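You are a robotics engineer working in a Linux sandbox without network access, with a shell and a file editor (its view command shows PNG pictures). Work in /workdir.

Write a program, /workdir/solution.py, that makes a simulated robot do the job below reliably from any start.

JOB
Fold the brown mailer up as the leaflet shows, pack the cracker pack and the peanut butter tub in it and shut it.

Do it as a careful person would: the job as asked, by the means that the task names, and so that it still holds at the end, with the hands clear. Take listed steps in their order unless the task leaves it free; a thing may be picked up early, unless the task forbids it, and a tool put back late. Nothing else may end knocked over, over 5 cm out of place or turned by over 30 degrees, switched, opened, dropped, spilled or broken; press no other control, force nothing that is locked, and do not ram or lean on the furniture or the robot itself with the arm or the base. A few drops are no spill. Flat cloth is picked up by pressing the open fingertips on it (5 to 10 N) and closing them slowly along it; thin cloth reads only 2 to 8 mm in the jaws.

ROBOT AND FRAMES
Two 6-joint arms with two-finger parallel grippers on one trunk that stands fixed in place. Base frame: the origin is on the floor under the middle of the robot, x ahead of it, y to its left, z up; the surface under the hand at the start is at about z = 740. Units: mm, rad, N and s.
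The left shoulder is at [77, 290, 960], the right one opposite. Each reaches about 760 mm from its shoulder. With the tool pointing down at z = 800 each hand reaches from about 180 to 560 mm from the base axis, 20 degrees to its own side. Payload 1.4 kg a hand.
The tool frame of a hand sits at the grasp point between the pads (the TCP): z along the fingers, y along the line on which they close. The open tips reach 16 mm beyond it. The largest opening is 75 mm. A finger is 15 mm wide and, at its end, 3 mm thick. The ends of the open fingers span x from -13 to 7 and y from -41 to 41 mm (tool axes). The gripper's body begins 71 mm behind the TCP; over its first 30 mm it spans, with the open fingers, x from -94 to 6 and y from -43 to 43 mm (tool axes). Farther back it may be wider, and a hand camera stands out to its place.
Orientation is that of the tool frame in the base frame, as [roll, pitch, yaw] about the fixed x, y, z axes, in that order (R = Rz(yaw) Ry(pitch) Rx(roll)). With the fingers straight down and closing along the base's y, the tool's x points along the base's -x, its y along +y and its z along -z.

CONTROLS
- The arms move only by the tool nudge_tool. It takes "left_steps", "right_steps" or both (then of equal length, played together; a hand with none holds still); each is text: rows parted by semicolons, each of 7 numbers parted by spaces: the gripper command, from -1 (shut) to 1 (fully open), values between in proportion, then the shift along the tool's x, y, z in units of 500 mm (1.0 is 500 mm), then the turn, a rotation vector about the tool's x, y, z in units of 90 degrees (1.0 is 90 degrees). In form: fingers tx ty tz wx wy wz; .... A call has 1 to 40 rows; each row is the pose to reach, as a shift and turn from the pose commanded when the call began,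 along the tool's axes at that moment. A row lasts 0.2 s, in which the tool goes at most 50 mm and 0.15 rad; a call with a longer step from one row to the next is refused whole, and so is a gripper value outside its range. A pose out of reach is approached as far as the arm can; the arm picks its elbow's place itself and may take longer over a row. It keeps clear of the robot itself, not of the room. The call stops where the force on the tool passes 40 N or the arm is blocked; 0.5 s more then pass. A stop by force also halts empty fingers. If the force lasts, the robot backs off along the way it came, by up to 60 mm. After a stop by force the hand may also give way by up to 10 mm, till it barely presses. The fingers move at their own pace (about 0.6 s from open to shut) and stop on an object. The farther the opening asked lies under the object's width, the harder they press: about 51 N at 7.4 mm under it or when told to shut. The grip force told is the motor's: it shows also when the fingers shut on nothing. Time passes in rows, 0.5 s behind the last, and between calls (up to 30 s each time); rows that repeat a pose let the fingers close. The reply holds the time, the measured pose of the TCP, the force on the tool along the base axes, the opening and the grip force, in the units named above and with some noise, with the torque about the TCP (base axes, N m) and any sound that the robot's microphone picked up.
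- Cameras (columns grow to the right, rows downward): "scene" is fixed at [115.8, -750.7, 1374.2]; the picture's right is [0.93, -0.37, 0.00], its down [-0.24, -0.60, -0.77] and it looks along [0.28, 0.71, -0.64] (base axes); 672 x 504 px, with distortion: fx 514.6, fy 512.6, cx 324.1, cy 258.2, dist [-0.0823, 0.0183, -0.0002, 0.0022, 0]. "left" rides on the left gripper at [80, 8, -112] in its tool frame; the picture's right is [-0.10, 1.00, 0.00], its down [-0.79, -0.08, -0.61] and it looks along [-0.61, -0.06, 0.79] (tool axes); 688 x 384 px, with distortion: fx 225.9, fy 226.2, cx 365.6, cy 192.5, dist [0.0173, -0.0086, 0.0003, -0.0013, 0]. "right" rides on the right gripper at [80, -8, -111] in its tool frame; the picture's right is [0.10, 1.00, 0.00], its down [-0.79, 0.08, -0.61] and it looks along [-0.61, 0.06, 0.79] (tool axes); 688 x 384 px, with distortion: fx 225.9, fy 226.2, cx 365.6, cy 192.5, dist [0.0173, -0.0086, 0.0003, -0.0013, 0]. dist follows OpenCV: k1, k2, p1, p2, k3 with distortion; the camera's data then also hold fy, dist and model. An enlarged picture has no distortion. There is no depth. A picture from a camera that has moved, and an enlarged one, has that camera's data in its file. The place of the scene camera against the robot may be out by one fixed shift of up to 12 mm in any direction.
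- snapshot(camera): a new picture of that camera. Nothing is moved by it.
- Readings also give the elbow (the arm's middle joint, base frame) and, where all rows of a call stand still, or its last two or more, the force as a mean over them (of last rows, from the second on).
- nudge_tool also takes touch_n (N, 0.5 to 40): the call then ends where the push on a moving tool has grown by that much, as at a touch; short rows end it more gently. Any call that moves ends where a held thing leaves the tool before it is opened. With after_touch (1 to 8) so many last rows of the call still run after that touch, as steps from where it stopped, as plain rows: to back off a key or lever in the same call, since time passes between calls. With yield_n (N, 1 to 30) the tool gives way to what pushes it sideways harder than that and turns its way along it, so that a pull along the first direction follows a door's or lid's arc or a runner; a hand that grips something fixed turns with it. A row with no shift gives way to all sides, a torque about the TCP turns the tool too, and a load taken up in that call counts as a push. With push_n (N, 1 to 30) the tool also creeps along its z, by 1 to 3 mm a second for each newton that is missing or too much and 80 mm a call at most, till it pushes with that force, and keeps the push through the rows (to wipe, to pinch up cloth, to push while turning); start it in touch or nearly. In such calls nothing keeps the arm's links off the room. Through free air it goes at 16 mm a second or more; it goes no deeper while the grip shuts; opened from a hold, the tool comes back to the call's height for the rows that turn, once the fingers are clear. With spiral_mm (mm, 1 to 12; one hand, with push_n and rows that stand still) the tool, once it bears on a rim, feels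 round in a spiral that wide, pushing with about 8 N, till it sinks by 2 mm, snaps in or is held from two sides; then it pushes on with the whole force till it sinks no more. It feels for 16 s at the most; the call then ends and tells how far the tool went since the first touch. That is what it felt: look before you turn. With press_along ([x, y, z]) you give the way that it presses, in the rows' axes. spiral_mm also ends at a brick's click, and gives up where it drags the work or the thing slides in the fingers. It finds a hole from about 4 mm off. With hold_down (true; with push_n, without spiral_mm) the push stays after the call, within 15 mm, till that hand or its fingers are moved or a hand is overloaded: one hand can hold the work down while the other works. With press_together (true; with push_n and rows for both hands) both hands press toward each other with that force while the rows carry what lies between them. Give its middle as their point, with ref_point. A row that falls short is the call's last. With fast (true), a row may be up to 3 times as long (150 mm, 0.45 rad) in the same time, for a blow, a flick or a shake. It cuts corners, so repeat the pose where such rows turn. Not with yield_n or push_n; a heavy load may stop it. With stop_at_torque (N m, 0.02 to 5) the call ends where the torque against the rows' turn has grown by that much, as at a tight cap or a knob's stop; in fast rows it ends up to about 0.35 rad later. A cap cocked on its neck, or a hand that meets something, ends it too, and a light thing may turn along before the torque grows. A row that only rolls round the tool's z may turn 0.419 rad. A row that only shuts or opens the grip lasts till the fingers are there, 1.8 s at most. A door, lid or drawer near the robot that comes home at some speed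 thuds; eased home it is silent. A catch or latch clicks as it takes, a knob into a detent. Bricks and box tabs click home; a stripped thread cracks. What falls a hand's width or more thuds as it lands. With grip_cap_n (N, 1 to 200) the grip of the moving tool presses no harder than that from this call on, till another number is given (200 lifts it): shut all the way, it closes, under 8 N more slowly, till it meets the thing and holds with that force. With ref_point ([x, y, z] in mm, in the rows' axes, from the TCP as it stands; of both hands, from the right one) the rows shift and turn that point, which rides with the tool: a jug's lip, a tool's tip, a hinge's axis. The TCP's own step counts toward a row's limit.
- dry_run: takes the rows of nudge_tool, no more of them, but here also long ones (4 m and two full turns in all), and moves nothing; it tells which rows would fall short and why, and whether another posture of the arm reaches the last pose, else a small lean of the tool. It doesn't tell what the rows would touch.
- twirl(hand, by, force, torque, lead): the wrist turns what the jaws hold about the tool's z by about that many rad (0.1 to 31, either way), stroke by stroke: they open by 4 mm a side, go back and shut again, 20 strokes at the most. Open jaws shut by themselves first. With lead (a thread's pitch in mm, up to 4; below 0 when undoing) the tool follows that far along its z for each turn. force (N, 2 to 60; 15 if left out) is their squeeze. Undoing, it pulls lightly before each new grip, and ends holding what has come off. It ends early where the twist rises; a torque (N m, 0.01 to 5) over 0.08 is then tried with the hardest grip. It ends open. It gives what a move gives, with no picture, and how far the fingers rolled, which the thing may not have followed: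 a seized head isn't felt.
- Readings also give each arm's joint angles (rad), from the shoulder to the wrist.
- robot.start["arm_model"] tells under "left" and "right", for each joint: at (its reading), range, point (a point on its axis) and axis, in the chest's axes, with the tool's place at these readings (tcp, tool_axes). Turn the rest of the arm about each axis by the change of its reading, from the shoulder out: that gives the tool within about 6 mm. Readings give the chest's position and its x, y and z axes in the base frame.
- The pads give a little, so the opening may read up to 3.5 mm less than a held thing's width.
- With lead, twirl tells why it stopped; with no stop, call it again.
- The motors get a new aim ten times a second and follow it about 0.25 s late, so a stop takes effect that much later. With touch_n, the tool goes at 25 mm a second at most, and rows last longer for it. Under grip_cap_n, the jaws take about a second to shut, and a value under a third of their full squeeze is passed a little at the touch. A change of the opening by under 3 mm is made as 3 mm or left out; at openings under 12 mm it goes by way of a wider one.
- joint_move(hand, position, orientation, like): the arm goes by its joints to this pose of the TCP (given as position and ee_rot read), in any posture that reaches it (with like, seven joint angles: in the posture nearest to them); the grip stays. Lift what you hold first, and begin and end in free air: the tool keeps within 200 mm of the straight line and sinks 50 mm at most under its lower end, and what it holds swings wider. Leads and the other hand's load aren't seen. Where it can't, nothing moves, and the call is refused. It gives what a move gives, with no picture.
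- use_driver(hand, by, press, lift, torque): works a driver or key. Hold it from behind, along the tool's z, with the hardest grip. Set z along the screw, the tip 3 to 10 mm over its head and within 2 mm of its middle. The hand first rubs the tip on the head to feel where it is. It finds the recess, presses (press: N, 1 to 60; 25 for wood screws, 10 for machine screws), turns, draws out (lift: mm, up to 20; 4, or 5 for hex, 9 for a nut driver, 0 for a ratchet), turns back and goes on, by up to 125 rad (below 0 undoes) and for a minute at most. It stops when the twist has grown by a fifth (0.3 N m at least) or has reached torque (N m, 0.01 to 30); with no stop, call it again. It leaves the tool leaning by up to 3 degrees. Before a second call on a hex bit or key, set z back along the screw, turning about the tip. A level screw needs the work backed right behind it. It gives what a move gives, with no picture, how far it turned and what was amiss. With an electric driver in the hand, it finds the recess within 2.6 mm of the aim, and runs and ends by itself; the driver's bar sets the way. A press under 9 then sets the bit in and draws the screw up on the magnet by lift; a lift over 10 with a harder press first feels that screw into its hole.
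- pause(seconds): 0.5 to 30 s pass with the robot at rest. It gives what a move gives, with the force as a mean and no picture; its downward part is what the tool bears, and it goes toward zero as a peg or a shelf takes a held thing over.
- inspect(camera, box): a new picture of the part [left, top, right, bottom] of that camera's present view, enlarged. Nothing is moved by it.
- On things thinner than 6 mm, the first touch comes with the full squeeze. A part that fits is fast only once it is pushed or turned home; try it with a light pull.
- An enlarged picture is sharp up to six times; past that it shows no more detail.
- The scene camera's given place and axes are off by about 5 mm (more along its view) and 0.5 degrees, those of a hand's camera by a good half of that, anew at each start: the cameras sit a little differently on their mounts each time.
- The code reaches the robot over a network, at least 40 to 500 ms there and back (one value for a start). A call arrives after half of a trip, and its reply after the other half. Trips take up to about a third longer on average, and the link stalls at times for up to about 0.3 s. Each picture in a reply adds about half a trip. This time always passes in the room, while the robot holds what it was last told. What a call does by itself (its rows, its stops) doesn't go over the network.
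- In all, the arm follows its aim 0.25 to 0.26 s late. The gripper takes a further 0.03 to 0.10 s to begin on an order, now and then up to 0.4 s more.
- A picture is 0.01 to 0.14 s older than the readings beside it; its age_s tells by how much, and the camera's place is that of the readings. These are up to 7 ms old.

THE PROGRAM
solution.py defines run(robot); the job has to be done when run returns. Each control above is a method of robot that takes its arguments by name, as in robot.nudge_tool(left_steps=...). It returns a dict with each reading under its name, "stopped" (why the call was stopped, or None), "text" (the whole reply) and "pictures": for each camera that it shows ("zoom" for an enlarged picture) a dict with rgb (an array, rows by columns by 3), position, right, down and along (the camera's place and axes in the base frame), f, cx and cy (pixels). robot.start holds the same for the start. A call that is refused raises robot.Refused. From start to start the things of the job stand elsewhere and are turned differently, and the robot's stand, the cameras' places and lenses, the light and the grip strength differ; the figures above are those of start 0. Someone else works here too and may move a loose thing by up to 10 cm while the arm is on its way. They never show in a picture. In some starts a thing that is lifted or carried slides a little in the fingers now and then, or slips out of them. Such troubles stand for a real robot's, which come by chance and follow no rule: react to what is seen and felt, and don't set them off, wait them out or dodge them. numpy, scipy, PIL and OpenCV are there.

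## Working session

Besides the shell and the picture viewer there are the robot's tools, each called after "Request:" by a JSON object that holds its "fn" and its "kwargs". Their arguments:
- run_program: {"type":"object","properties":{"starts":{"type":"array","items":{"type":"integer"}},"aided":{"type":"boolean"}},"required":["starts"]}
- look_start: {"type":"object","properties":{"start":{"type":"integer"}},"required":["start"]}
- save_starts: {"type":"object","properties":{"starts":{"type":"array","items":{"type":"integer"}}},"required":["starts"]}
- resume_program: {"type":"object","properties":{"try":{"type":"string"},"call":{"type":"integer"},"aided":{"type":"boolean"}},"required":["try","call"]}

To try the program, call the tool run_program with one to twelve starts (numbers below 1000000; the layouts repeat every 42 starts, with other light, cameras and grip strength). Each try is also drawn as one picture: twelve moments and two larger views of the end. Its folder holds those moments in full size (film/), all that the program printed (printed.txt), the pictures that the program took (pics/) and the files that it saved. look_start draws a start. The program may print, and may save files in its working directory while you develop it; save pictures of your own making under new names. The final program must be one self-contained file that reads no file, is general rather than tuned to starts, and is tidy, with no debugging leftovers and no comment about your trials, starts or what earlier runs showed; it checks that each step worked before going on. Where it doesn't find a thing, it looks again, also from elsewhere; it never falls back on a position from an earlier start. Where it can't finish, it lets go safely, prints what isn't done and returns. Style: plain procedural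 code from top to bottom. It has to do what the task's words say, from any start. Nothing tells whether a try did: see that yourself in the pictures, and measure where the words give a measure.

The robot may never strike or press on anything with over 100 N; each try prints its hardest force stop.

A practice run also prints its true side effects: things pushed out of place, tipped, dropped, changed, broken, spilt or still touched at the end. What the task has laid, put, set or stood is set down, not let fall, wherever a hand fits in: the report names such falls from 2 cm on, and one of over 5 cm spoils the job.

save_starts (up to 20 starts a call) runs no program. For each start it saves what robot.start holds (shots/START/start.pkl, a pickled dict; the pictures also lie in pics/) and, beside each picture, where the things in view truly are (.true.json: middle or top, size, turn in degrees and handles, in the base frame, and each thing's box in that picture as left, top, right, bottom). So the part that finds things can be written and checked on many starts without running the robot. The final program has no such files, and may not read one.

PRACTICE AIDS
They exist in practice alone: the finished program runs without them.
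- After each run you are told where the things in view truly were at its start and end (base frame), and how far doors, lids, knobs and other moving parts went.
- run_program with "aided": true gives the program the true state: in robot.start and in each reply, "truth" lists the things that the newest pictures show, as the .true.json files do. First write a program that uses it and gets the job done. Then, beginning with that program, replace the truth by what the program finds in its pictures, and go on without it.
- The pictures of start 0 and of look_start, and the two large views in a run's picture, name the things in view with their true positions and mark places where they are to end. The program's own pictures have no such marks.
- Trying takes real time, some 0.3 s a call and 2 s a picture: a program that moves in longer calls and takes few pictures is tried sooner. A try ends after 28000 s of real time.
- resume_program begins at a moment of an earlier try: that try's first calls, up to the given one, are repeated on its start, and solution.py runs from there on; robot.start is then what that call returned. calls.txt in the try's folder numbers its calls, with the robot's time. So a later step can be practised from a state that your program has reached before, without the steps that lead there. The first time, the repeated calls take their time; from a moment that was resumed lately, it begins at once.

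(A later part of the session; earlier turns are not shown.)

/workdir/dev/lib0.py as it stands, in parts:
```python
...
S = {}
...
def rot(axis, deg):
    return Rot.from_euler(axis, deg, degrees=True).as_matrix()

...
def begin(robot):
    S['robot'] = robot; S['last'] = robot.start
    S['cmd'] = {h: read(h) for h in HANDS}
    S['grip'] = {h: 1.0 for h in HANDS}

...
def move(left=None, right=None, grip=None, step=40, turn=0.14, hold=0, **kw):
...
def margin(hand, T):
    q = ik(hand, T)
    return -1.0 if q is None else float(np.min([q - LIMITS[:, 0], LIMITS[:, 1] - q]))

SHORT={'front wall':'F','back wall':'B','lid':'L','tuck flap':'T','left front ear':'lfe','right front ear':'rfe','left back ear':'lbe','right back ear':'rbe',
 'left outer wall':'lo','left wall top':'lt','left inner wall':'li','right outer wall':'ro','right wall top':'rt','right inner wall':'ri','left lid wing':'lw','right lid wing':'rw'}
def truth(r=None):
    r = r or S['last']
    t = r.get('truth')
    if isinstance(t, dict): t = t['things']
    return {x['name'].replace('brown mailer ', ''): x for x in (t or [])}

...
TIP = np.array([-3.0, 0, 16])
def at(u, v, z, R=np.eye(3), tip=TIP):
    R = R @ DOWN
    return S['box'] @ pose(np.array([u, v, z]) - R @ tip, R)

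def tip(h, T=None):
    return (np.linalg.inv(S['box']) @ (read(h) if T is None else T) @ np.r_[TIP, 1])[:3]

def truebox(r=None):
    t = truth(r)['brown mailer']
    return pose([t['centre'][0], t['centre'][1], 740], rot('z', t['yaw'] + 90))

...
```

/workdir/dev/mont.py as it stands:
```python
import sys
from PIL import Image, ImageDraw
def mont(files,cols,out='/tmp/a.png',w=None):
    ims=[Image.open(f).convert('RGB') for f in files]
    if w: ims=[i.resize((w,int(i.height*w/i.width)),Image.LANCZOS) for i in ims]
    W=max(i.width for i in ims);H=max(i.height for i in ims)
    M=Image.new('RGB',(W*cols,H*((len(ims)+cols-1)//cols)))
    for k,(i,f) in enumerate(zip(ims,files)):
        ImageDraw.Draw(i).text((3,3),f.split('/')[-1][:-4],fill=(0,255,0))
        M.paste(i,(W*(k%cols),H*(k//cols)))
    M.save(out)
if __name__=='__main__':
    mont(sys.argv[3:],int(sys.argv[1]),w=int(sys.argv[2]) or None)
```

Request:
{"fn": "run_program", "kwargs": {"starts": [1], "aided": true}}

```text
start 1: the program ran to its end; ended at 66 s after 33 calls; force stops 0; side effects: taster back is still touched; picture: runs/006_start1/film.png
truly, at the start (base frame, mm): brown mailer middle [350.0, 84.0, 741.0], turned -88.0 degrees; cracker pack middle [416.0, -354.0, 749.0], turned 106.0 degrees; brown mailer inside top [354.0, 84.0, 743.0], turned -88.0 degrees; peanut butter tub middle [471.0, 325.0, 752.0], turned -73.0 degrees; brown mailer right front ear middle [255.0, -54.0, 741.0], turned to -0.0 degrees (shut 90.0, open 0.0); brown mailer right wall top middle [356.0, -97.0, 741.0], turned to 0.0 degrees (shut 90.0, open 0.0); brown mailer right outer wall middle [355.0, -59.0, 741.0], turned to 0.0 degrees (shut 90.0, open 0.0); brown mailer right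 inner wall middle [357.0, -134.0, 741.0], turned to 0.0 degrees (shut 90.0, open 0.0); brown mailer front wall middle [249.0, 80.0, 741.0], turned to 0.0 degrees (shut 90.0, open 0.0); brown mailer right back ear middle [454.0, -47.0, 741.0], turned to 0.0 degrees (shut 90.0, open 0.0); brown mailer left inner wall middle [342.0, 302.0, 741.0], turned to 0.0 degrees (shut 90.0, open 0.0); brown mailer left wall top middle [343.0, 265.0, 741.0], turned to 0.0 degrees (shut 90.0, open 0.0); brown mailer back wall middle [451.0, 88.0, 741.0], turned to -0.0 degrees (shut 90.0, open 0.0); brown mailer left front ear middle [245.0, 215.0, 741.0], turned to -0.0 degrees (shut 90.0, open 0.0); brown mailer left outer wall middle [345.0, 227.0, 741.0], turned to 0.0 degrees (shut 90.0, open 0.0); brown mailer right lid wing middle [555.0, -32.0, 741.0], turned to 0.0 degrees (shut 90.0, open 0.0)
truly, at the end (base frame, mm): brown mailer middle [350.0, 84.0, 742.0], turned -88.0 degrees; cracker pack middle [416.0, -354.0, 749.0], turned 106.0 degrees; brown mailer inside top [354.0, 84.0, 743.0], turned -88.0 degrees; peanut butter tub middle [471.0, 325.0, 752.0], turned -73.0 degrees; brown mailer back wall middle [451.0, 87.0, 741.0], turned to 0.0 degrees (shut 90.0, open 0.0); brown mailer right back ear middle [454.0, -48.0, 741.0], turned to 0.0 degrees (shut 90.0, open 0.0); brown mailer right wall top middle [356.0, -97.0, 742.0], turned to -0.0 degrees (shut 90.0, open 0.0); brown mailer right outer wall middle [355.0, -59.0, 742.0], turned to 0.0 degrees (shut 90.0, open 0.0); brown mailer right inner wall middle [357.0, -134.0, 742.0], turned to -0.0 degrees (shut 90.0, open 0.0); brown mailer lid middle [550.0, 91.0, 741.0], turned to 0.0 degrees (shut 90.0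, open 0.0); brown mailer right lid wing middle [555.0, -32.0, 742.0], turned to 0.0 degrees (shut 90.0, open 0.0); brown mailer left back ear middle [444.0, 222.0, 741.0], turned to 0.0 degrees (shut 90.0, open 0.0); brown mailer left lid wing middle [547.0, 214.0, 742.0], turned to 0.0 degrees (shut 90.0, open 0.0); brown mailer left outer wall middle [345.0, 227.0, 742.0], turned to 0.0 degrees (shut 90.0, open 0.0); brown mailer front wall middle [249.0, 80.0, 742.0], turned to -0.0 degrees (shut 90.0, open 0.0); brown mailer right front ear middle [255.0, -54.0, 742.0], turned to -0.0 degrees (shut 90.0, open 0.0)
truly, parts that move: brown mailer right front ear turns from 90 (shut) to 0 (open) degrees: -0 at the start, -0 to -0 on the way, -0 at the end; brown mailer right wall top turns from 90 (shut) to 0 (open) degrees: 0 at the start, 0 to 0 on the way, -0 at the end; brown mailer right outer wall turns from 90 (shut) to 0 (open) degrees: 0 at the start, 0 to 0 on the way, 0 at the end; brown mailer right inner wall turns from 90 (shut) to 0 (open) degrees: 0 at the start, 0 to 0 on the way, -0 at the end; brown mailer front wall turns from 90 (shut) to 0 (open) degrees: 0 at the start, 0 to 0 on the way, -0 at the end; brown mailer right back ear turns from 90 (shut) to 0 (open) degrees: 0 at the start, 0 to 0 on the way, 0 at the end; brown mailer left inner wall turns from 90 (shut) to 0 (open) degrees: 0 at the start, 0 to 0 on the way, 0 at the end; brown mailer left wall top turns from 90 (shut) to 0 (open) degrees: 0 at the start, 0 to 0 on the way, 0 at the end
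10 [ 95.4 -10.   11.1] [-1.3, 0.8, 0.7] [  97.5 -184.1   14.8] [0.9, -0.4, 1.1] [-0.3 -0.1 -0.1] [-0.4 -0.2 -0.1]
5 [ 96.9 -10.5   8.3] [0.5, 0.5, 0.2] [  97.3 -184.9    9.8] [0.7, -0.8, -0.4] [-0.5 -0.4 -0.1] [-0.4 -0.1 -0.1]
0 [ 96.9 -10.1   2.9] [-0.7, 0.5, 1.1] [  97.2 -184.9    5.4] [-1.2, -0.4, 1.4] [-0.4 -0.2 -0.1] [-0.4 -0.1 -0.2]
-5 [ 97.  -10.6   1.7] [-2.4, 0.5, 2.5] [  97.2 -184.9    5.1] [-2.4, -0.4, 3.5] [-0.4 -0.3 -0.1] [-0.4 -0.1 -0.2]
-10 [ 97.  -10.4   1.5] [-0.9, 0.8, 4.4] [  96.8 -184.5    4.5] [-4.0, -1.5, 5.1] [-0.4 -0.3 -0.1] [-0.1  0.2 -0.2]
-15 [ 96.8 -10.8   1.4] [-1.2, 1.7, 5.7] [  96.6 -184.     4.2] [-1.6, -2.0, 7.4] [-0.4 -0.3 -0.1] [ 0.3  0.3 -0.2]
-175 [  96.5 -176.4    6.5] [-4.3, -0.7, 2.3] [ 96.8 -10.8   1.4]
-170 [  96.7 -174.     5.4] [-0.7, -2.2, 3.0] [ 96.8 -10.8   1.4]
-166 [  96.7 -168.     5.7] [-2.7, -0.9, 1.4] [ 96.8 -10.8   1.4]
-162 [  96.6 -167.     5.5] [-2.3, -2.4, 2.8] [ 96.8 -10.8   1.4]
-158 [  96.4 -163.7    5.6] [-1.5, -2.2, 2.8] [ 96.8 -10.9   1.4]
edge ([350.0, 84.0, 741.0], -88.0, 0) F=-0 B=0 L=0 rfe=0 lbe=0 rbe=0 lo=0 ro=0 rt=-0 ri=-0 lw=0 rw=0
-156 [  96.5 -163.3    7.3] [-0.2, -1.9, -1.8] 0.0
-153 [  94.5 -157.9   10.3] [-0.3, -0.5, -0.9] 0.0
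-147 [  94.7 -150.2   17.4] [-1.2, 0.0, -1.1] 0.0
-135 [  95.1 -136.9   24.3] [3.4, 0.6, -1.2] 0.0
-120 [  94.3 -121.4   31. ] [-0.9, -1.0, -0.5] 0.0
-108 [  96.  -107.8   37.9] [1.9, 1.4, 0.2] 0.0
up ([350.0, 84.0, 741.0], -88.0, 0) F=-0 B=0 L=0 rfe=-0 lbe=0 rbe=0 lo=0 ro=0 rt=-0 ri=-0 lw=0 rw=0
back 0.0
in -95 0.0
back 0.0
in -85 0.0
back 0.0
in -75 0.0
back 0.0
in -65 0.0
back 0.0
in -60 0.0
back 0.0
end ([350.0, 84.0, 741.0], -88.0, 0) F=-0 B=0 L=0 rfe=-0 lbe=0 rbe=0 lo=0 ro=0 rt=-0 ri=-0 lw=0 rw=0
5s ([350.0, 84.0, 742.0], -88.0, 0) F=-0 B=0 L=0 rfe=-0 lbe=0 rbe=0 lo=0 ro=0 rt=-0 ri=-0 lw=0 rw=0
```

```bash
cd /workdir; d=$(ls -d runs/* | tail -1); head -14 $d/printed.txt; python3 dev/mont.py 3 0 $d/pics/*zoom.png
```

```text
10 [ 95.4 -10.   11.1] [-1.3, 0.8, 0.7] [  97.5 -184.1   14.8] [0.9, -0.4, 1.1] [-0.3 -0.1 -0.1] [-0.4 -0.2 -0.1]
5 [ 96.9 -10.5   8.3] [0.5, 0.5, 0.2] [  97.3 -184.9    9.8] [0.7, -0.8, -0.4] [-0.5 -0.4 -0.1] [-0.4 -0.1 -0.1]
0 [ 96.9 -10.1   2.9] [-0.7, 0.5, 1.1] [  97.2 -184.9    5.4] [-1.2, -0.4, 1.4] [-0.4 -0.2 -0.1] [-0.4 -0.1 -0.2]
-5 [ 97.  -10.6   1.7] [-2.4, 0.5, 2.5] [  97.2 -184.9    5.1] [-2.4, -0.4, 3.5] [-0.4 -0.3 -0.1] [-0.4 -0.1 -0.2]
-10 [ 97.  -10.4   1.5] [-0.9, 0.8, 4.4] [  96.8 -184.5    4.5] [-4.0, -1.5, 5.1] [-0.4 -0.3 -0.1] [-0.1  0.2 -0.2]
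-15 [ 96.8 -10.8   1.4] [-1.2, 1.7, 5.7] [  96.6 -184.     4.2] [-1.6, -2.0, 7.4] [-0.4 -0.3 -0.1] [ 0.3  0.3 -0.2]
-175 [  96.5 -176.4    6.5] [-4.3, -0.7, 2.3] [ 96.8 -10.8   1.4]
-170 [  96.7 -174.     5.4] [-0.7, -2.2, 3.0] [ 96.8 -10.8   1.4]
-166 [  96.7 -168.     5.7] [-2.7, -0.9, 1.4] [ 96.8 -10.8   1.4]
-162 [  96.6 -167.     5.5] [-2.3, -2.4, 2.8] [ 96.8 -10.8   1.4]
-158 [  96.4 -163.7    5.6] [-1.5, -2.2, 2.8] [ 96.8 -10.9   1.4]
edge ([350.0, 84.0, 741.0], -88.0, 0) F=-0 B=0 L=0 rfe=0 lbe=0 rbe=0 lo=0 ro=0 rt=-0 ri=-0 lw=0 rw=0
-156 [  96.5 -163.3    7.3] [-0.2, -1.9, -1.8] 0.0
-153 [  94.5 -157.9   10.3] [-0.3, -0.5, -0.9] 0.0
```

View /tmp/a.png

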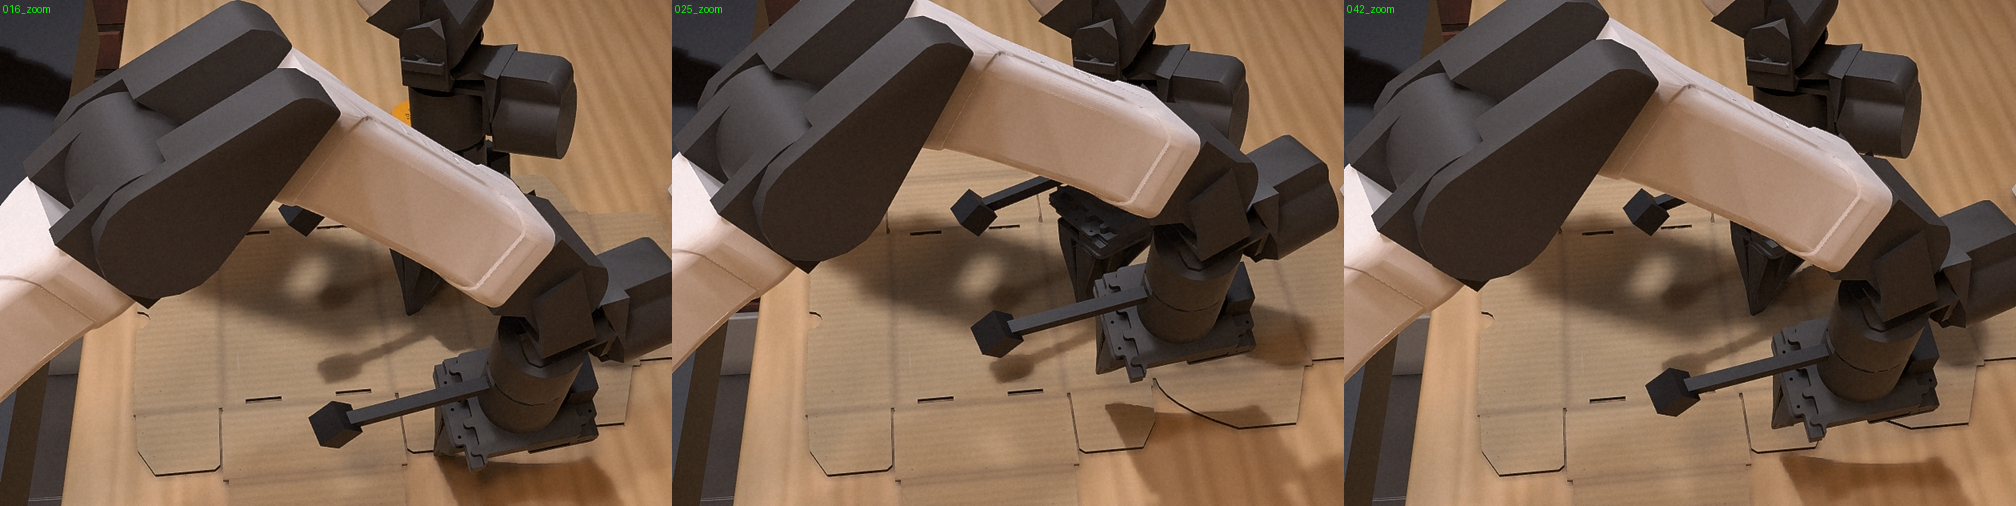

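```bash
cd /workdir; cat >> dev/lib0.py <<'E'

def ang(*names):
    t = truth()
    inv = {v: k for k, v in SHORT.items()}
    return ' '.join('%s=%s' % (n, '%.0f' % t[inv[n]]['now'] if inv[n] in t else '?') for n in names)

def eye(h, box=(200, 40, 520, 220)):
    S['last2'] = S['robot'].inspect(camera=h, box=list(box))
    return S['last2']
E
cat > dev/e1.py <<'E'
def run(robot):
    begin(robot)
    S['box']=truebox(robot.start)
    RL=rot('z',30); RR=rot('x',25)
    move(left=[at(95,60,120,RL),at(95,-10,20,RL)], right=[at(95,-185,120,RR),at(95,-185,20,RR)],grip=-1)
    r=move(left=at(95,-10,-25,RL),right=at(95,-185,-5,RR),hold=2)
    eye('left');eye('right')
    for v in (-175,-165,-155,-145,-135):
        r=move(right=at(95,v,-5,RR),hold=2); print(v,tip('right'),r['right_wrist_force'],tip('left'),ang('rbe'))
        if v in(-165,-155,-135): eye('right')
    for v,dz in ((-135,3),(-135,10),(-135,17),(-130,25),(-120,32),(-108,35)):
        r=move(right=at(95,v,dz,RR),step=5); print(v,tip('right'),r['right_wrist_force'],ang('rbe'))
    eye('right')
    z=0
    r=move(right=at(95,-160,z+35,RR),step=20); print('back',ang('rbe'))
    for v,dz in ((-95,35),(-85,35),(-75,30),(-65,20),(-60,12)):
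        r=move(right=[at(95,-115,z+35,RR),at(95,v,z+dz,RR)],step=10); print('in',v,ang('rbe'))
        r=move(right=[at(95,-115,z+35,RR),at(95,-160,z+35,RR)],step=20); print('back',ang('rbe'))
E
cat dev/lib0.py dev/e1.py > solution.py
```

```text
(no output)
```

Request:
{"fn": "run_program", "kwargs": {"starts": [1], "aided": true}}

```text
start 1: the program ran to its end; ended at 53 s after 30 calls; force stops 1, the hardest at 40 N; side effects: taster back is still touched; picture: runs/007_start1/film.png
truly, at the start (base frame, mm): brown mailer middle [350.0, 84.0, 741.0], turned -88.0 degrees; cracker pack middle [416.0, -354.0, 749.0], turned 106.0 degrees; brown mailer inside top [354.0, 84.0, 743.0], turned -88.0 degrees; peanut butter tub middle [471.0, 325.0, 752.0], turned -73.0 degrees; brown mailer right front ear middle [255.0, -54.0, 741.0], turned to -0.0 degrees (shut 90.0, open 0.0); brown mailer right wall top middle [356.0, -97.0, 741.0], turned to 0.0 degrees (shut 90.0, open 0.0); brown mailer right outer wall middle [355.0, -59.0, 741.0], turned to 0.0 degrees (shut 90.0, open 0.0); brown mailer right inner wall middle [357.0, -134.0, 741.0], turned to 0.0 degrees (shut 90.0, open 0.0); brown mailer front wall middle [249.0, 80.0, 741.0], turned to 0.0 degrees (shut 90.0, open 0.0); brown mailer right back ear middle [454.0, -47.0, 741.0], turned to 0.0 degrees (shut 90.0, open 0.0); brown mailer left inner wall middle [342.0, 302.0, 741.0], turned to 0.0 degrees (shut 90.0, open 0.0); brown mailer left wall top middle [343.0, 265.0, 741.0], turned to 0.0 degrees (shut 90.0, open 0.0); brown mailer back wall middle [451.0, 88.0, 741.0], turned to -0.0 degrees (shut 90.0, open 0.0); brown mailer left front ear middle [245.0,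 215.0, 741.0], turned to -0.0 degrees (shut 90.0, open 0.0); brown mailer left outer wall middle [345.0, 227.0, 741.0], turned to 0.0 degrees (shut 90.0, open 0.0); brown mailer right lid wing middle [555.0, -32.0, 741.0], turned to 0.0 degrees (shut 90.0, open 0.0)
truly, at the end (base frame, mm): brown mailer middle [348.0, 93.0, 741.0], turned -86.0 degrees; cracker pack middle [416.0, -354.0, 749.0], turned 106.0 degrees; brown mailer inside top [352.0, 93.0, 743.0], turned -86.0 degrees; peanut butter tub middle [471.0, 325.0, 752.0], turned -73.0 degrees; brown mailer back wall middle [449.0, 100.0, 741.0], turned to -0.0 degrees (shut 90.0, open 0.0); brown mailer right back ear middle [456.0, -35.0, 742.0], turned to 0.0 degrees (shut 90.0, open 0.0); brown mailer right wall top middle [360.0, -88.0, 741.0], turned to 0.0 degrees (shut 90.0, open 0.0); brown mailer right outer wall middle [357.0, -50.0, 741.0], turned to -0.0 degrees (shut 90.0, open 0.0); brown mailer right inner wall middle [362.0, -125.0, 742.0], turned to 0.0 degrees (shut 90.0, open 0.0); brown mailer lid middle [548.0, 106.0, 741.0], turned to 0.0 degrees (shut 90.0, open 0.0); brown mailer right lid wing middle [557.0, -17.0, 742.0], turned to 0.0 degrees (shut 90.0, open 0.0); brown mailer left back ear middle [439.0, 234.0, 742.0], turned to 0.0 degrees (shut 90.0, open 0.0); brown mailer left lid wing middle [541.0, 229.0, 742.0], turned to 0.0 degrees (shut 90.0, open 0.0); brown mailer left outer wall middle [339.0, 236.0, 741.0], turned to -0.0 degrees (shut 90.0, open 0.0); brown mailer front wall middle [247.0, 86.0, 741.0], turned to -0.0 degrees (shut 90.0, open 0.0); brown mailer right front ear middle [257.0, -48.0, 741.0], turned to -0.0 degrees (shut 90.0, open 0.0)
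truly, parts that move: brown mailer right front ear turns from 90 (shut) to 0 (open) degrees: -0 at the start, -0 to -0 on the way, -0 at the end; brown mailer right wall top turns from 90 (shut) to 0 (open) degrees: 0 at the start, 0 to 0 on the way, 0 at the end; brown mailer right outer wall turns from 90 (shut) to 0 (open) degrees: 0 at the start, 0 to 0 on the way, -0 at the end; brown mailer right inner wall turns from 90 (shut) to 0 (open) degrees: 0 at the start, 0 to 0 on the way, 0 at the end; brown mailer front wall turns from 90 (shut) to 0 (open) degrees: 0 at the start, 0 to 0 on the way, -0 at the end; brown mailer right back ear turns from 90 (shut) to 0 (open) degrees: 0 at the start, 0 to 0 on the way, 0 at the end; brown mailer left inner wall turns from 90 (shut) to 0 (open) degrees: 0 at the start, 0 to 0 on the way, 0 at the end; brown mailer left wall top turns from 90 (shut) to 0 (open) degrees: 0 at the start, 0 to 0 on the way, 0 at the end
STOP stopped in row 3 (left hand): the force on the tool passed its limit at 40 N (the readings are from after the stop); the commanded pose is now the measured one
-175 [  97.  -179.     5.2] [-3.1, -3.2, 2.6] [96.8 -9.6  1.9] rbe=0
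-165 [  97.6 -175.8    5. ] [-1.5, -3.6, 3.5] [96.8 -9.6  1.9] rbe=0
-155 [  99.4 -167.3    5.1] [-2.7, -3.7, 3.8] [96.8 -9.6  1.9] rbe=0
-145 [ 100.3 -161.8    5.3] [-3.6, -5.3, 4.1] [96.8 -9.6  1.9] rbe=0
-135 [ 100.5 -160.2    5. ] [-2.1, -7.1, 4.7] [96.7 -9.5  1.9] rbe=0
-135 [  99.5 -155.1    5.8] [-1.7, -3.6, 1.1] rbe=0
-135 [  98.5 -151.3    6.7] [-0.7, -3.4, 0.1] rbe=0
-135 [  94.9 -141.6   11.3] [1.4, -0.1, -1.3] rbe=0
-130 [  97.1 -134.1   21.7] [3.9, 1.2, -2.5] rbe=0
-120 [  96.4 -123.    29.7] [-2.2, -1.1, -0.9] rbe=0
-108 [  99.8 -109.    39.1] [3.9, 1.3, -1.1] rbe=0
back rbe=0
in -95 rbe=0
back rbe=0
in -85 rbe=0
back rbe=0
in -75 rbe=0
back rbe=0
in -65 rbe=0
back rbe=0
in -60 rbe=0
back rbe=0
```

```bash
cd /workdir; d=$(ls -d runs/* | tail -1); python3 dev/mont.py 2 0 $d/pics/*zoom.png
```

```text
(no output)
```

View /tmp/a.png

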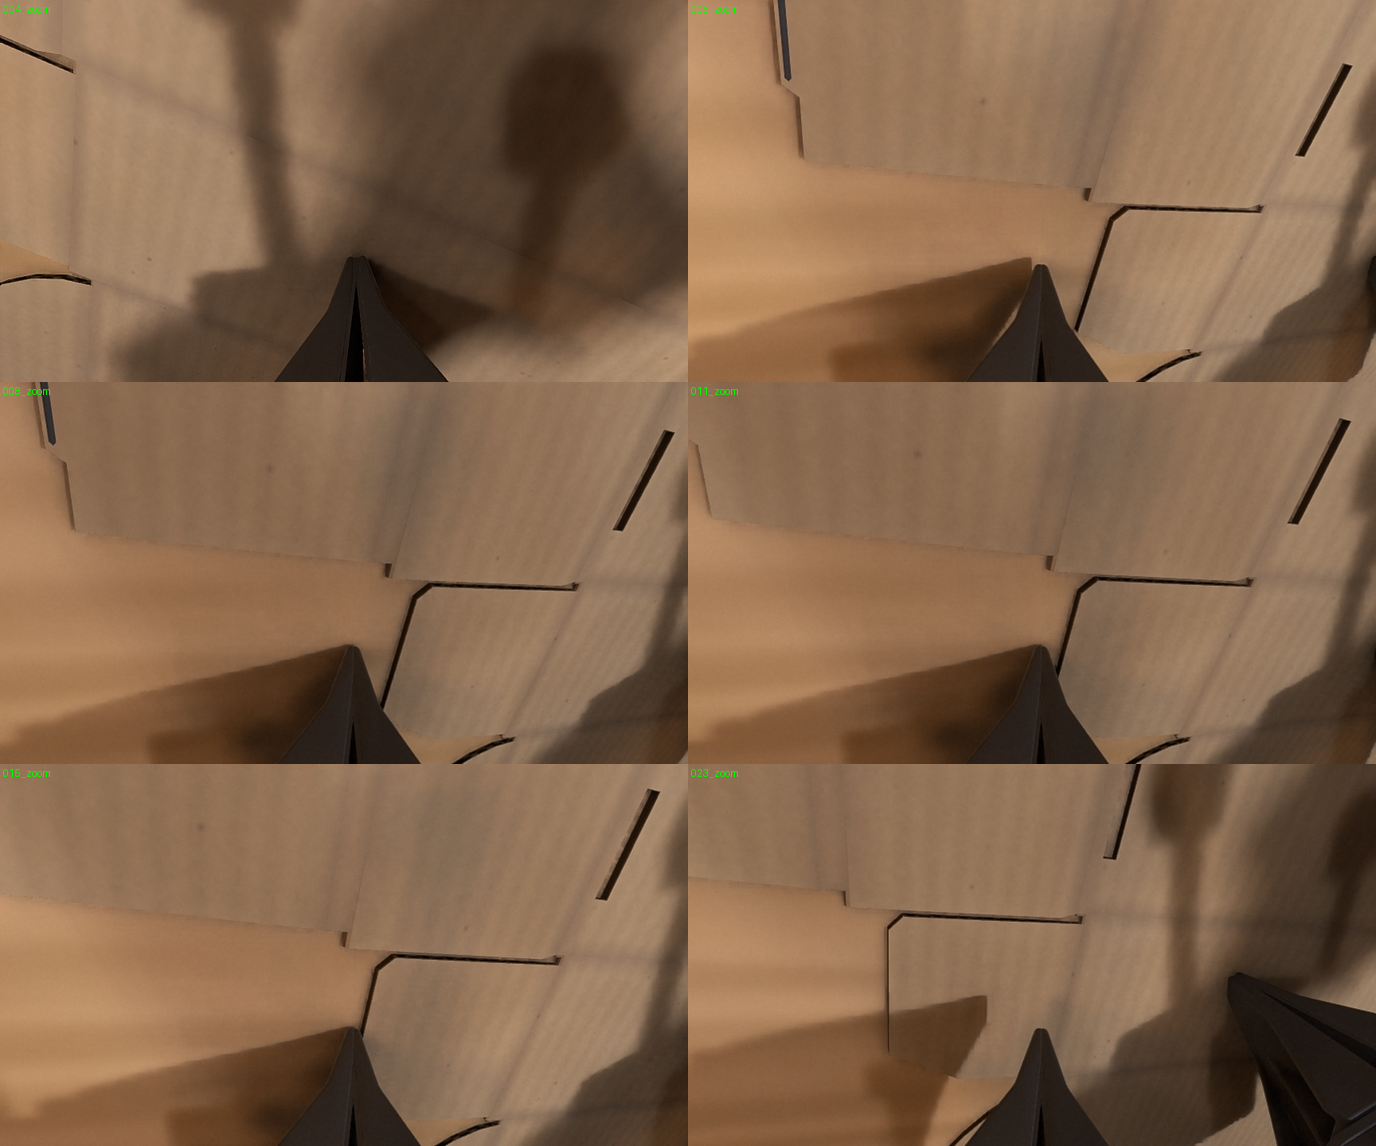

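```bash
cd /workdir; cat > dev/e1.py <<'E'
def run(robot):
    begin(robot)
    S['box']=truebox(robot.start)
    RL=rot('z',30); RR=rot('x',25)
    move(left=[at(95,60,120,RL),at(95,10,20,RL)], right=[at(95,-175,120,RR),at(95,-175,20,RR)],grip=-1)
    r=move(left=at(95,10,-30,RL),right=at(95,-175,-2,RR),step=6)
    for v in (-155,-140):
        r=move(right=at(95,v,-2,RR),step=5); print(v,tip('right'),r['right_wrist_force'],tip('left'),r['left_wrist_force'],ang('rbe'))
    eye('right')
    for v,dz in ((-140,3),(-140,8),(-140,13),(-140,18),(-130,25),(-120,32),(-108,35)):
        r=move(right=at(95,v,dz,RR),step=5); print(v,tip('right'),r['right_wrist_force'],ang('rbe'))
        if dz in(8,18,35): eye('right')
    z=0
    r=move(right=at(95,-160,z+35,RR),step=20); print('back',ang('rbe'))
    if truth()['right back ear']['now']<3: return
    for v,dz in ((-95,35),(-85,35),(-75,30),(-65,20),(-60,12)):
        r=move(right=[at(95,-115,z+35,RR),at(95,v,z+dz,RR)],step=10); print('in',v,ang('rbe'))
        r=move(right=[at(95,-115,z+35,RR),at(95,-160,z+35,RR)],step=20); print('back',ang('rbe'))
E
cat dev/lib0.py dev/e1.py > solution.py
```

```text
(no output)
```

Request:
{"fn": "run_program", "kwargs": {"starts": [1], "aided": true}}

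```text
start 1: the program ran to its end; ended at 24 s after 16 calls; force stops 0; side effects: taster back is still touched; picture: runs/008_start1/film.png
truly, at the start (base frame, mm): brown mailer middle [350.0, 84.0, 741.0], turned -88.0 degrees; cracker pack middle [416.0, -354.0, 749.0], turned 106.0 degrees; brown mailer inside top [354.0, 84.0, 743.0], turned -88.0 degrees; peanut butter tub middle [471.0, 325.0, 752.0], turned -73.0 degrees; brown mailer right front ear middle [255.0, -54.0, 741.0], turned to -0.0 degrees (shut 90.0, open 0.0); brown mailer right wall top middle [356.0, -97.0, 741.0], turned to 0.0 degrees (shut 90.0, open 0.0); brown mailer right outer wall middle [355.0, -59.0, 741.0], turned to 0.0 degrees (shut 90.0, open 0.0); brown mailer right inner wall middle [357.0, -134.0, 741.0], turned to 0.0 degrees (shut 90.0, open 0.0); brown mailer front wall middle [249.0, 80.0, 741.0], turned to 0.0 degrees (shut 90.0, open 0.0); brown mailer right back ear middle [454.0, -47.0, 741.0], turned to 0.0 degrees (shut 90.0, open 0.0); brown mailer left inner wall middle [342.0, 302.0, 741.0], turned to 0.0 degrees (shut 90.0, open 0.0); brown mailer left wall top middle [343.0, 265.0, 741.0], turned to 0.0 degrees (shut 90.0, open 0.0); brown mailer back wall middle [451.0, 88.0, 741.0], turned to -0.0 degrees (shut 90.0, open 0.0); brown mailer left front ear middle [245.0, 215.0, 741.0], turned to -0.0 degrees (shut 90.0, open 0.0); brown mailer left outer wall middle [345.0, 227.0, 741.0], turned to 0.0 degrees (shut 90.0, open 0.0); brown mailer right lid wing middle [555.0, -32.0, 741.0], turned to 0.0 degrees (shut 90.0, open 0.0)
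truly, at the end (base frame, mm): brown mailer middle [350.0, 84.0, 741.0], turned -88.0 degrees; cracker pack middle [416.0, -354.0, 749.0], turned 106.0 degrees; brown mailer inside top [354.0, 84.0, 743.0], turned -88.0 degrees; peanut butter tub middle [471.0, 325.0, 752.0], turned -73.0 degrees; brown mailer back wall middle [451.0, 87.0, 741.0], turned to 0.0 degrees (shut 90.0, open 0.0); brown mailer right back ear middle [454.0, -47.0, 742.0], turned to 0.0 degrees (shut 90.0, open 0.0); brown mailer right wall top middle [356.0, -97.0, 742.0], turned to -0.0 degrees (shut 90.0, open 0.0); brown mailer right outer wall middle [355.0, -59.0, 742.0], turned to 0.0 degrees (shut 90.0, open 0.0); brown mailer lid middle [550.0, 91.0, 741.0], turned to 0.0 degrees (shut 90.0, open 0.0); brown mailer right inner wall middle [357.0, -134.0, 742.0], turned to -0.0 degrees (shut 90.0, open 0.0); brown mailer right lid wing middle [555.0, -32.0, 742.0], turned to 0.0 degrees (shut 90.0, open 0.0); brown mailer left back ear middle [444.0, 222.0, 741.0], turned to 0.0 degrees (shut 90.0, open 0.0); brown mailer left lid wing middle [547.0, 214.0, 742.0], turned to 0.0 degrees (shut 90.0, open 0.0); brown mailer left outer wall middle [345.0, 227.0, 742.0], turned to 0.0 degrees (shut 90.0, open 0.0); brown mailer front wall middle [249.0, 80.0, 742.0], turned to -0.0 degrees (shut 90.0, open 0.0); brown mailer right front ear middle [255.0, -54.0, 742.0], turned to -0.0 degrees (shut 90.0, open 0.0)
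truly, parts that move: brown mailer right front ear turns from 90 (shut) to 0 (open) degrees: -0 at the start, -0 to -0 on the way, -0 at the end; brown mailer right wall top turns from 90 (shut) to 0 (open) degrees: 0 at the start, 0 to 0 on the way, -0 at the end; brown mailer right outer wall turns from 90 (shut) to 0 (open) degrees: 0 at the start, 0 to 0 on the way, 0 at the end; brown mailer right inner wall turns from 90 (shut) to 0 (open) degrees: 0 at the start, 0 to 0 on the way, -0 at the end; brown mailer front wall turns from 90 (shut) to 0 (open) degrees: 0 at the start, 0 to 0 on the way, -0 at the end; brown mailer right back ear turns from 90 (shut) to 0 (open) degrees: 0 at the start, 0 to 0 on the way, 0 at the end; brown mailer left inner wall turns from 90 (shut) to 0 (open) degrees: 0 at the start, 0 to 0 on the way, 0 at the end; brown mailer left wall top turns from 90 (shut) to 0 (open) degrees: 0 at the start, 0 to 0 on the way, 0 at the end
-155 [  96.3 -165.6    5.1] [-7.0, -6.7, 6.2] [97.4  9.1  0.6] [-1.2, 2.3, 11.6] rbe=0
-140 [  96.8 -161.6    5.4] [-0.9, -6.0, 1.6] [97.4  9.1  0.6] [-2.1, 2.1, 13.3] rbe=0
-140 [  96.8 -161.5    5.4] [-2.9, -6.2, 2.3] rbe=0
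-140 [  97.  -161.6    6.2] [-4.3, -6.2, -0.4] rbe=0
-140 [  96.6 -161.8    6.2] [-0.1, -5.1, 0.7] rbe=0
-140 [  90.6 -148.8   11.6] [2.7, 0.8, -2.5] rbe=0
-130 [  95.9 -134.1   19.6] [-2.1, -0.8, -1.5] rbe=0
-120 [  95.2 -123.2   26.3] [-0.8, 0.4, 0.3] rbe=0
-108 [  96.4 -110.1   35.3] [-1.8, -0.9, -0.4] rbe=0
back rbe=0
```

```bash
cd /workdir; d=$(ls -d runs/* | tail -1); python3 dev/mont.py 2 0 $d/pics/*zoom.png
```

```text
(no output)
```

View /tmp/a.png

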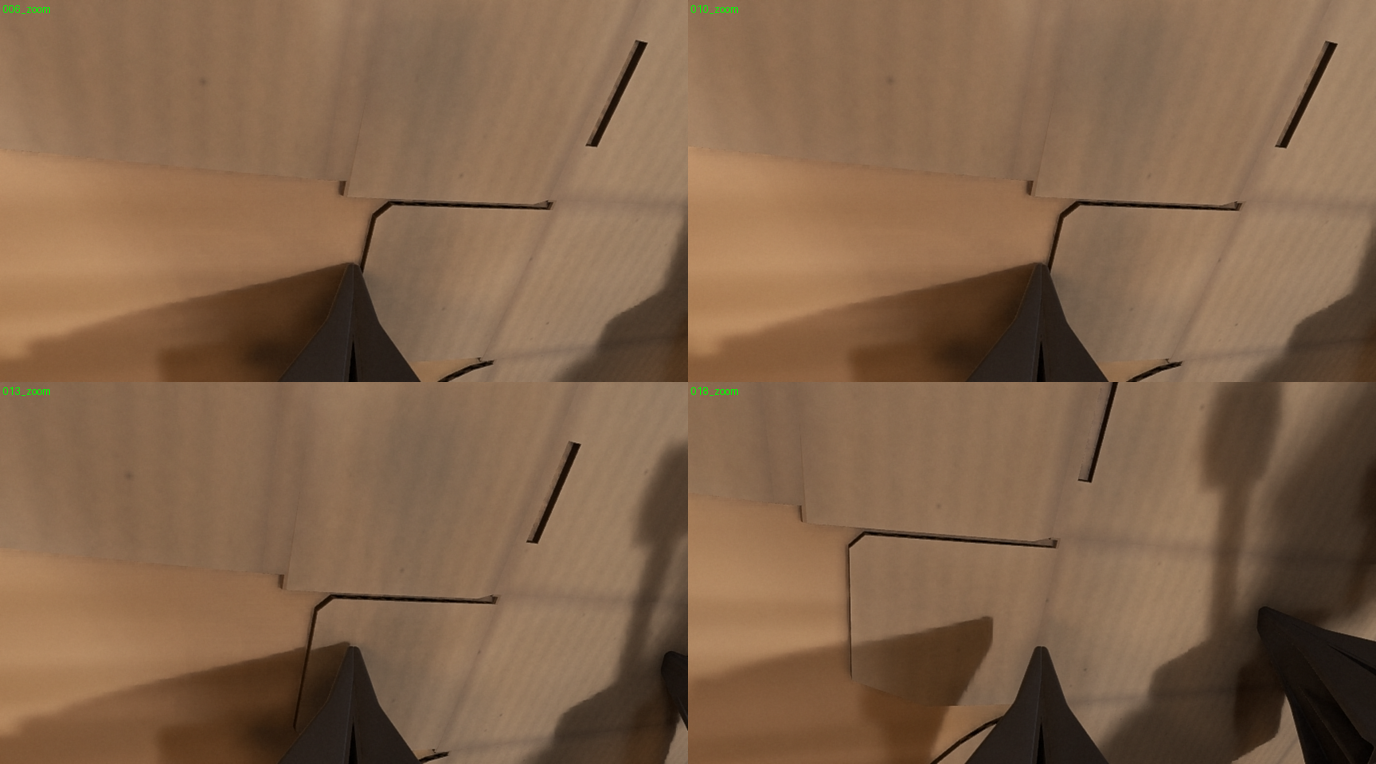

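```bash
cd /workdir; cat > dev/e1.py <<'E'
def run(robot):
    begin(robot)
    S['box']=truebox(robot.start)
    RL=rot('z',30)
    move(left=[at(95,60,120,RL),at(95,40,20,RL)], right=[at(95,-180,120)],grip=-1)
    r=move(left=at(95,40,-30,RL),step=6)
    OPEN=np.array([-3,-37.5,16.]); 
    for name,RR,g,tp in (('c0',rot('x',0),-1,TIP),('c10',rot('x',10),-1,TIP),('o12',rot('x',12),1,OPEN),('o25',rot('x',25),1,OPEN),('o40',rot('x',40),1,OPEN),
                         ('heel',rot('x',10)@rot('z',90),-1,np.array([-10,0,16.])),('straight',rot('x',10)@rot('z',-70),-1,np.array([4,0,16.]))):
        A=lambda v,z: at(95,v,z,RR,tp)
        print(name,margin('right',A(-170,0)))
        move(right=[A(-185,60),A(-180,15)],grip=g)
        r=move(right=[A(-180,-3),A(-143,-3)],step=6)
        eye('right',(140,20,580,266))
        out=[]
        for v,z in ((-143,8),(-143,18),(-135,28)):
            r=move(right=A(v,z),step=6); out.append(ang('rbe'))
            if truth()['right back ear']['now']>10: break
        r=move(right=[A(-190,z),A(-190,60)]); print(name,out,'back',ang('rbe'),truth()['brown mailer']['centre'])
        if truth()['right back ear']['now']>1:
            move(right=[A(-125,40),A(-140,0)],step=15);move(right=A(-140,60)); print('flat',ang('rbe'))
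E
cat dev/lib0.py dev/e1.py > solution.py
```

```text
(no output)
```

Request:
{"fn": "run_program", "kwargs": {"starts": [1], "aided": true}}

```text
start 1: the program ran to its end; ended at 120 s after 64 calls; force stops 0; side effects: taster back is still touched; picture: runs/009_start1/film.png
truly, at the start (base frame, mm): brown mailer middle [350.0, 84.0, 741.0], turned -88.0 degrees; cracker pack middle [416.0, -354.0, 749.0], turned 106.0 degrees; brown mailer inside top [354.0, 84.0, 743.0], turned -88.0 degrees; peanut butter tub middle [471.0, 325.0, 752.0], turned -73.0 degrees; brown mailer right front ear middle [255.0, -54.0, 741.0], turned to -0.0 degrees (shut 90.0, open 0.0); brown mailer right wall top middle [356.0, -97.0, 741.0], turned to 0.0 degrees (shut 90.0, open 0.0); brown mailer right outer wall middle [355.0, -59.0, 741.0], turned to 0.0 degrees (shut 90.0, open 0.0); brown mailer right inner wall middle [357.0, -134.0, 741.0], turned to 0.0 degrees (shut 90.0, open 0.0); brown mailer front wall middle [249.0, 80.0, 741.0], turned to 0.0 degrees (shut 90.0, open 0.0); brown mailer right back ear middle [454.0, -47.0, 741.0], turned to 0.0 degrees (shut 90.0, open 0.0); brown mailer left inner wall middle [342.0, 302.0, 741.0], turned to 0.0 degrees (shut 90.0, open 0.0); brown mailer left wall top middle [343.0, 265.0, 741.0], turned to 0.0 degrees (shut 90.0, open 0.0); brown mailer back wall middle [451.0, 88.0, 741.0], turned to -0.0 degrees (shut 90.0, open 0.0); brown mailer left front ear middle [245.0, 215.0, 741.0], turned to -0.0 degrees (shut 90.0, open 0.0); brown mailer left outer wall middle [345.0, 227.0, 741.0], turned to 0.0 degrees (shut 90.0, open 0.0); brown mailer right lid wing middle [555.0, -32.0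, 741.0], turned to 0.0 degrees (shut 90.0, open 0.0)
truly, at the end (base frame, mm): brown mailer middle [350.0, 84.0, 742.0], turned -88.0 degrees; cracker pack middle [416.0, -354.0, 749.0], turned 106.0 degrees; brown mailer inside top [354.0, 84.0, 743.0], turned -88.0 degrees; brown mailer back wall middle [451.0, 87.0, 741.0], turned to 0.0 degrees (shut 90.0, open 0.0); brown mailer right back ear middle [454.0, -48.0, 743.0], turned to 3.5 degrees (shut 90.0, open 0.0); brown mailer left back ear middle [445.0, 222.0, 742.0], turned to 0.0 degrees (shut 90.0, open 0.0); brown mailer lid middle [550.0, 91.0, 741.0], turned to 0.0 degrees (shut 90.0, open 0.0); brown mailer right outer wall middle [355.0, -59.0, 742.0], turned to 0.0 degrees (shut 90.0, open 0.0); brown mailer right wall top middle [356.0, -97.0, 742.0], turned to -0.0 degrees (shut 90.0, open 0.0); brown mailer right lid wing middle [555.0, -32.0, 742.0], turned to 0.0 degrees (shut 90.0, open 0.0); brown mailer right inner wall middle [357.0, -134.0, 742.0], turned to -0.0 degrees (shut 90.0, open 0.0); brown mailer left lid wing middle [547.0, 214.0, 742.0], turned to 0.1 degrees (shut 90.0, open 0.0); brown mailer left outer wall middle [345.0, 227.0, 742.0], turned to 0.0 degrees (shut 90.0, open 0.0); brown mailer left wall top middle [343.0, 264.0, 742.0], turned to -0.0 degrees (shut 90.0, open 0.0); brown mailer front wall middle [249.0, 80.0, 742.0], turned to -0.0 degrees (shut 90.0, open 0.0); brown mailer right front ear middle [255.0, -55.0, 742.0], turned to -0.0 degrees (shut 90.0, open 0.0)
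truly, parts that move: brown mailer right front ear turns from 90 (shut) to 0 (open) degrees: -0 at the start, -0 to -0 on the way, -0 at the end; brown mailer right wall top turns from 90 (shut) to 0 (open) degrees: 0 at the start, 0 to 0 on the way, -0 at the end; brown mailer right outer wall turns from 90 (shut) to 0 (open) degrees: 0 at the start, 0 to 0 on the way, 0 at the end; brown mailer right inner wall turns from 90 (shut) to 0 (open) degrees: 0 at the start, 0 to 0 on the way, -0 at the end; brown mailer front wall turns from 90 (shut) to 0 (open) degrees: 0 at the start, 0 to 0 on the way, -0 at the end; brown mailer right back ear turns from 90 (shut) to 0 (open) degrees: 0 at the start, 0 to 18.7 on the way, 3.5 at the end; brown mailer left inner wall turns from 90 (shut) to 0 (open) degrees: 0 at the start, 0 to 0 on the way, 0 at the end; brown mailer left wall top turns from 90 (shut) to 0 (open) degrees: 0 at the start, 0 to 0 on the way, -0 at the end
c0 0.5842001765819427
c0 ['rbe=0', 'rbe=10', 'rbe=2'] back rbe=2 [350.0, 84.0, 742.0]
flat rbe=2
c10 0.7264627000172209
c10 ['rbe=2', 'rbe=8', 'rbe=18'] back rbe=3 [350.0, 84.0, 742.0]
flat rbe=3
o12 0.6943130203810979
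o12 ['rbe=4', 'rbe=8', 'rbe=19'] back rbe=4 [350.0, 84.0, 742.0]
flat rbe=3
o25 0.8597990526283891
o25 ['rbe=4', 'rbe=7', 'rbe=15'] back rbe=4 [350.0, 84.0, 742.0]
flat rbe=3
o40 0.8648078250149388
o40 ['rbe=5', 'rbe=6', 'rbe=13'] back rbe=5 [350.0, 84.0, 742.0]
flat rbe=4
heel 0.815684430546772
heel ['rbe=4', 'rbe=11'] back rbe=5 [350.0, 84.0, 742.0]
flat rbe=3
straight 0.5344690512166121
straight ['rbe=3', 'rbe=6', 'rbe=14'] back rbe=4 [350.0, 84.0, 742.0]
flat rbe=4
```

```bash
cd /workdir; d=$(ls -d runs/* | tail -1); python3 dev/mont.py 3 0 $d/pics/*zoom.png
```

```text
(no output)
```

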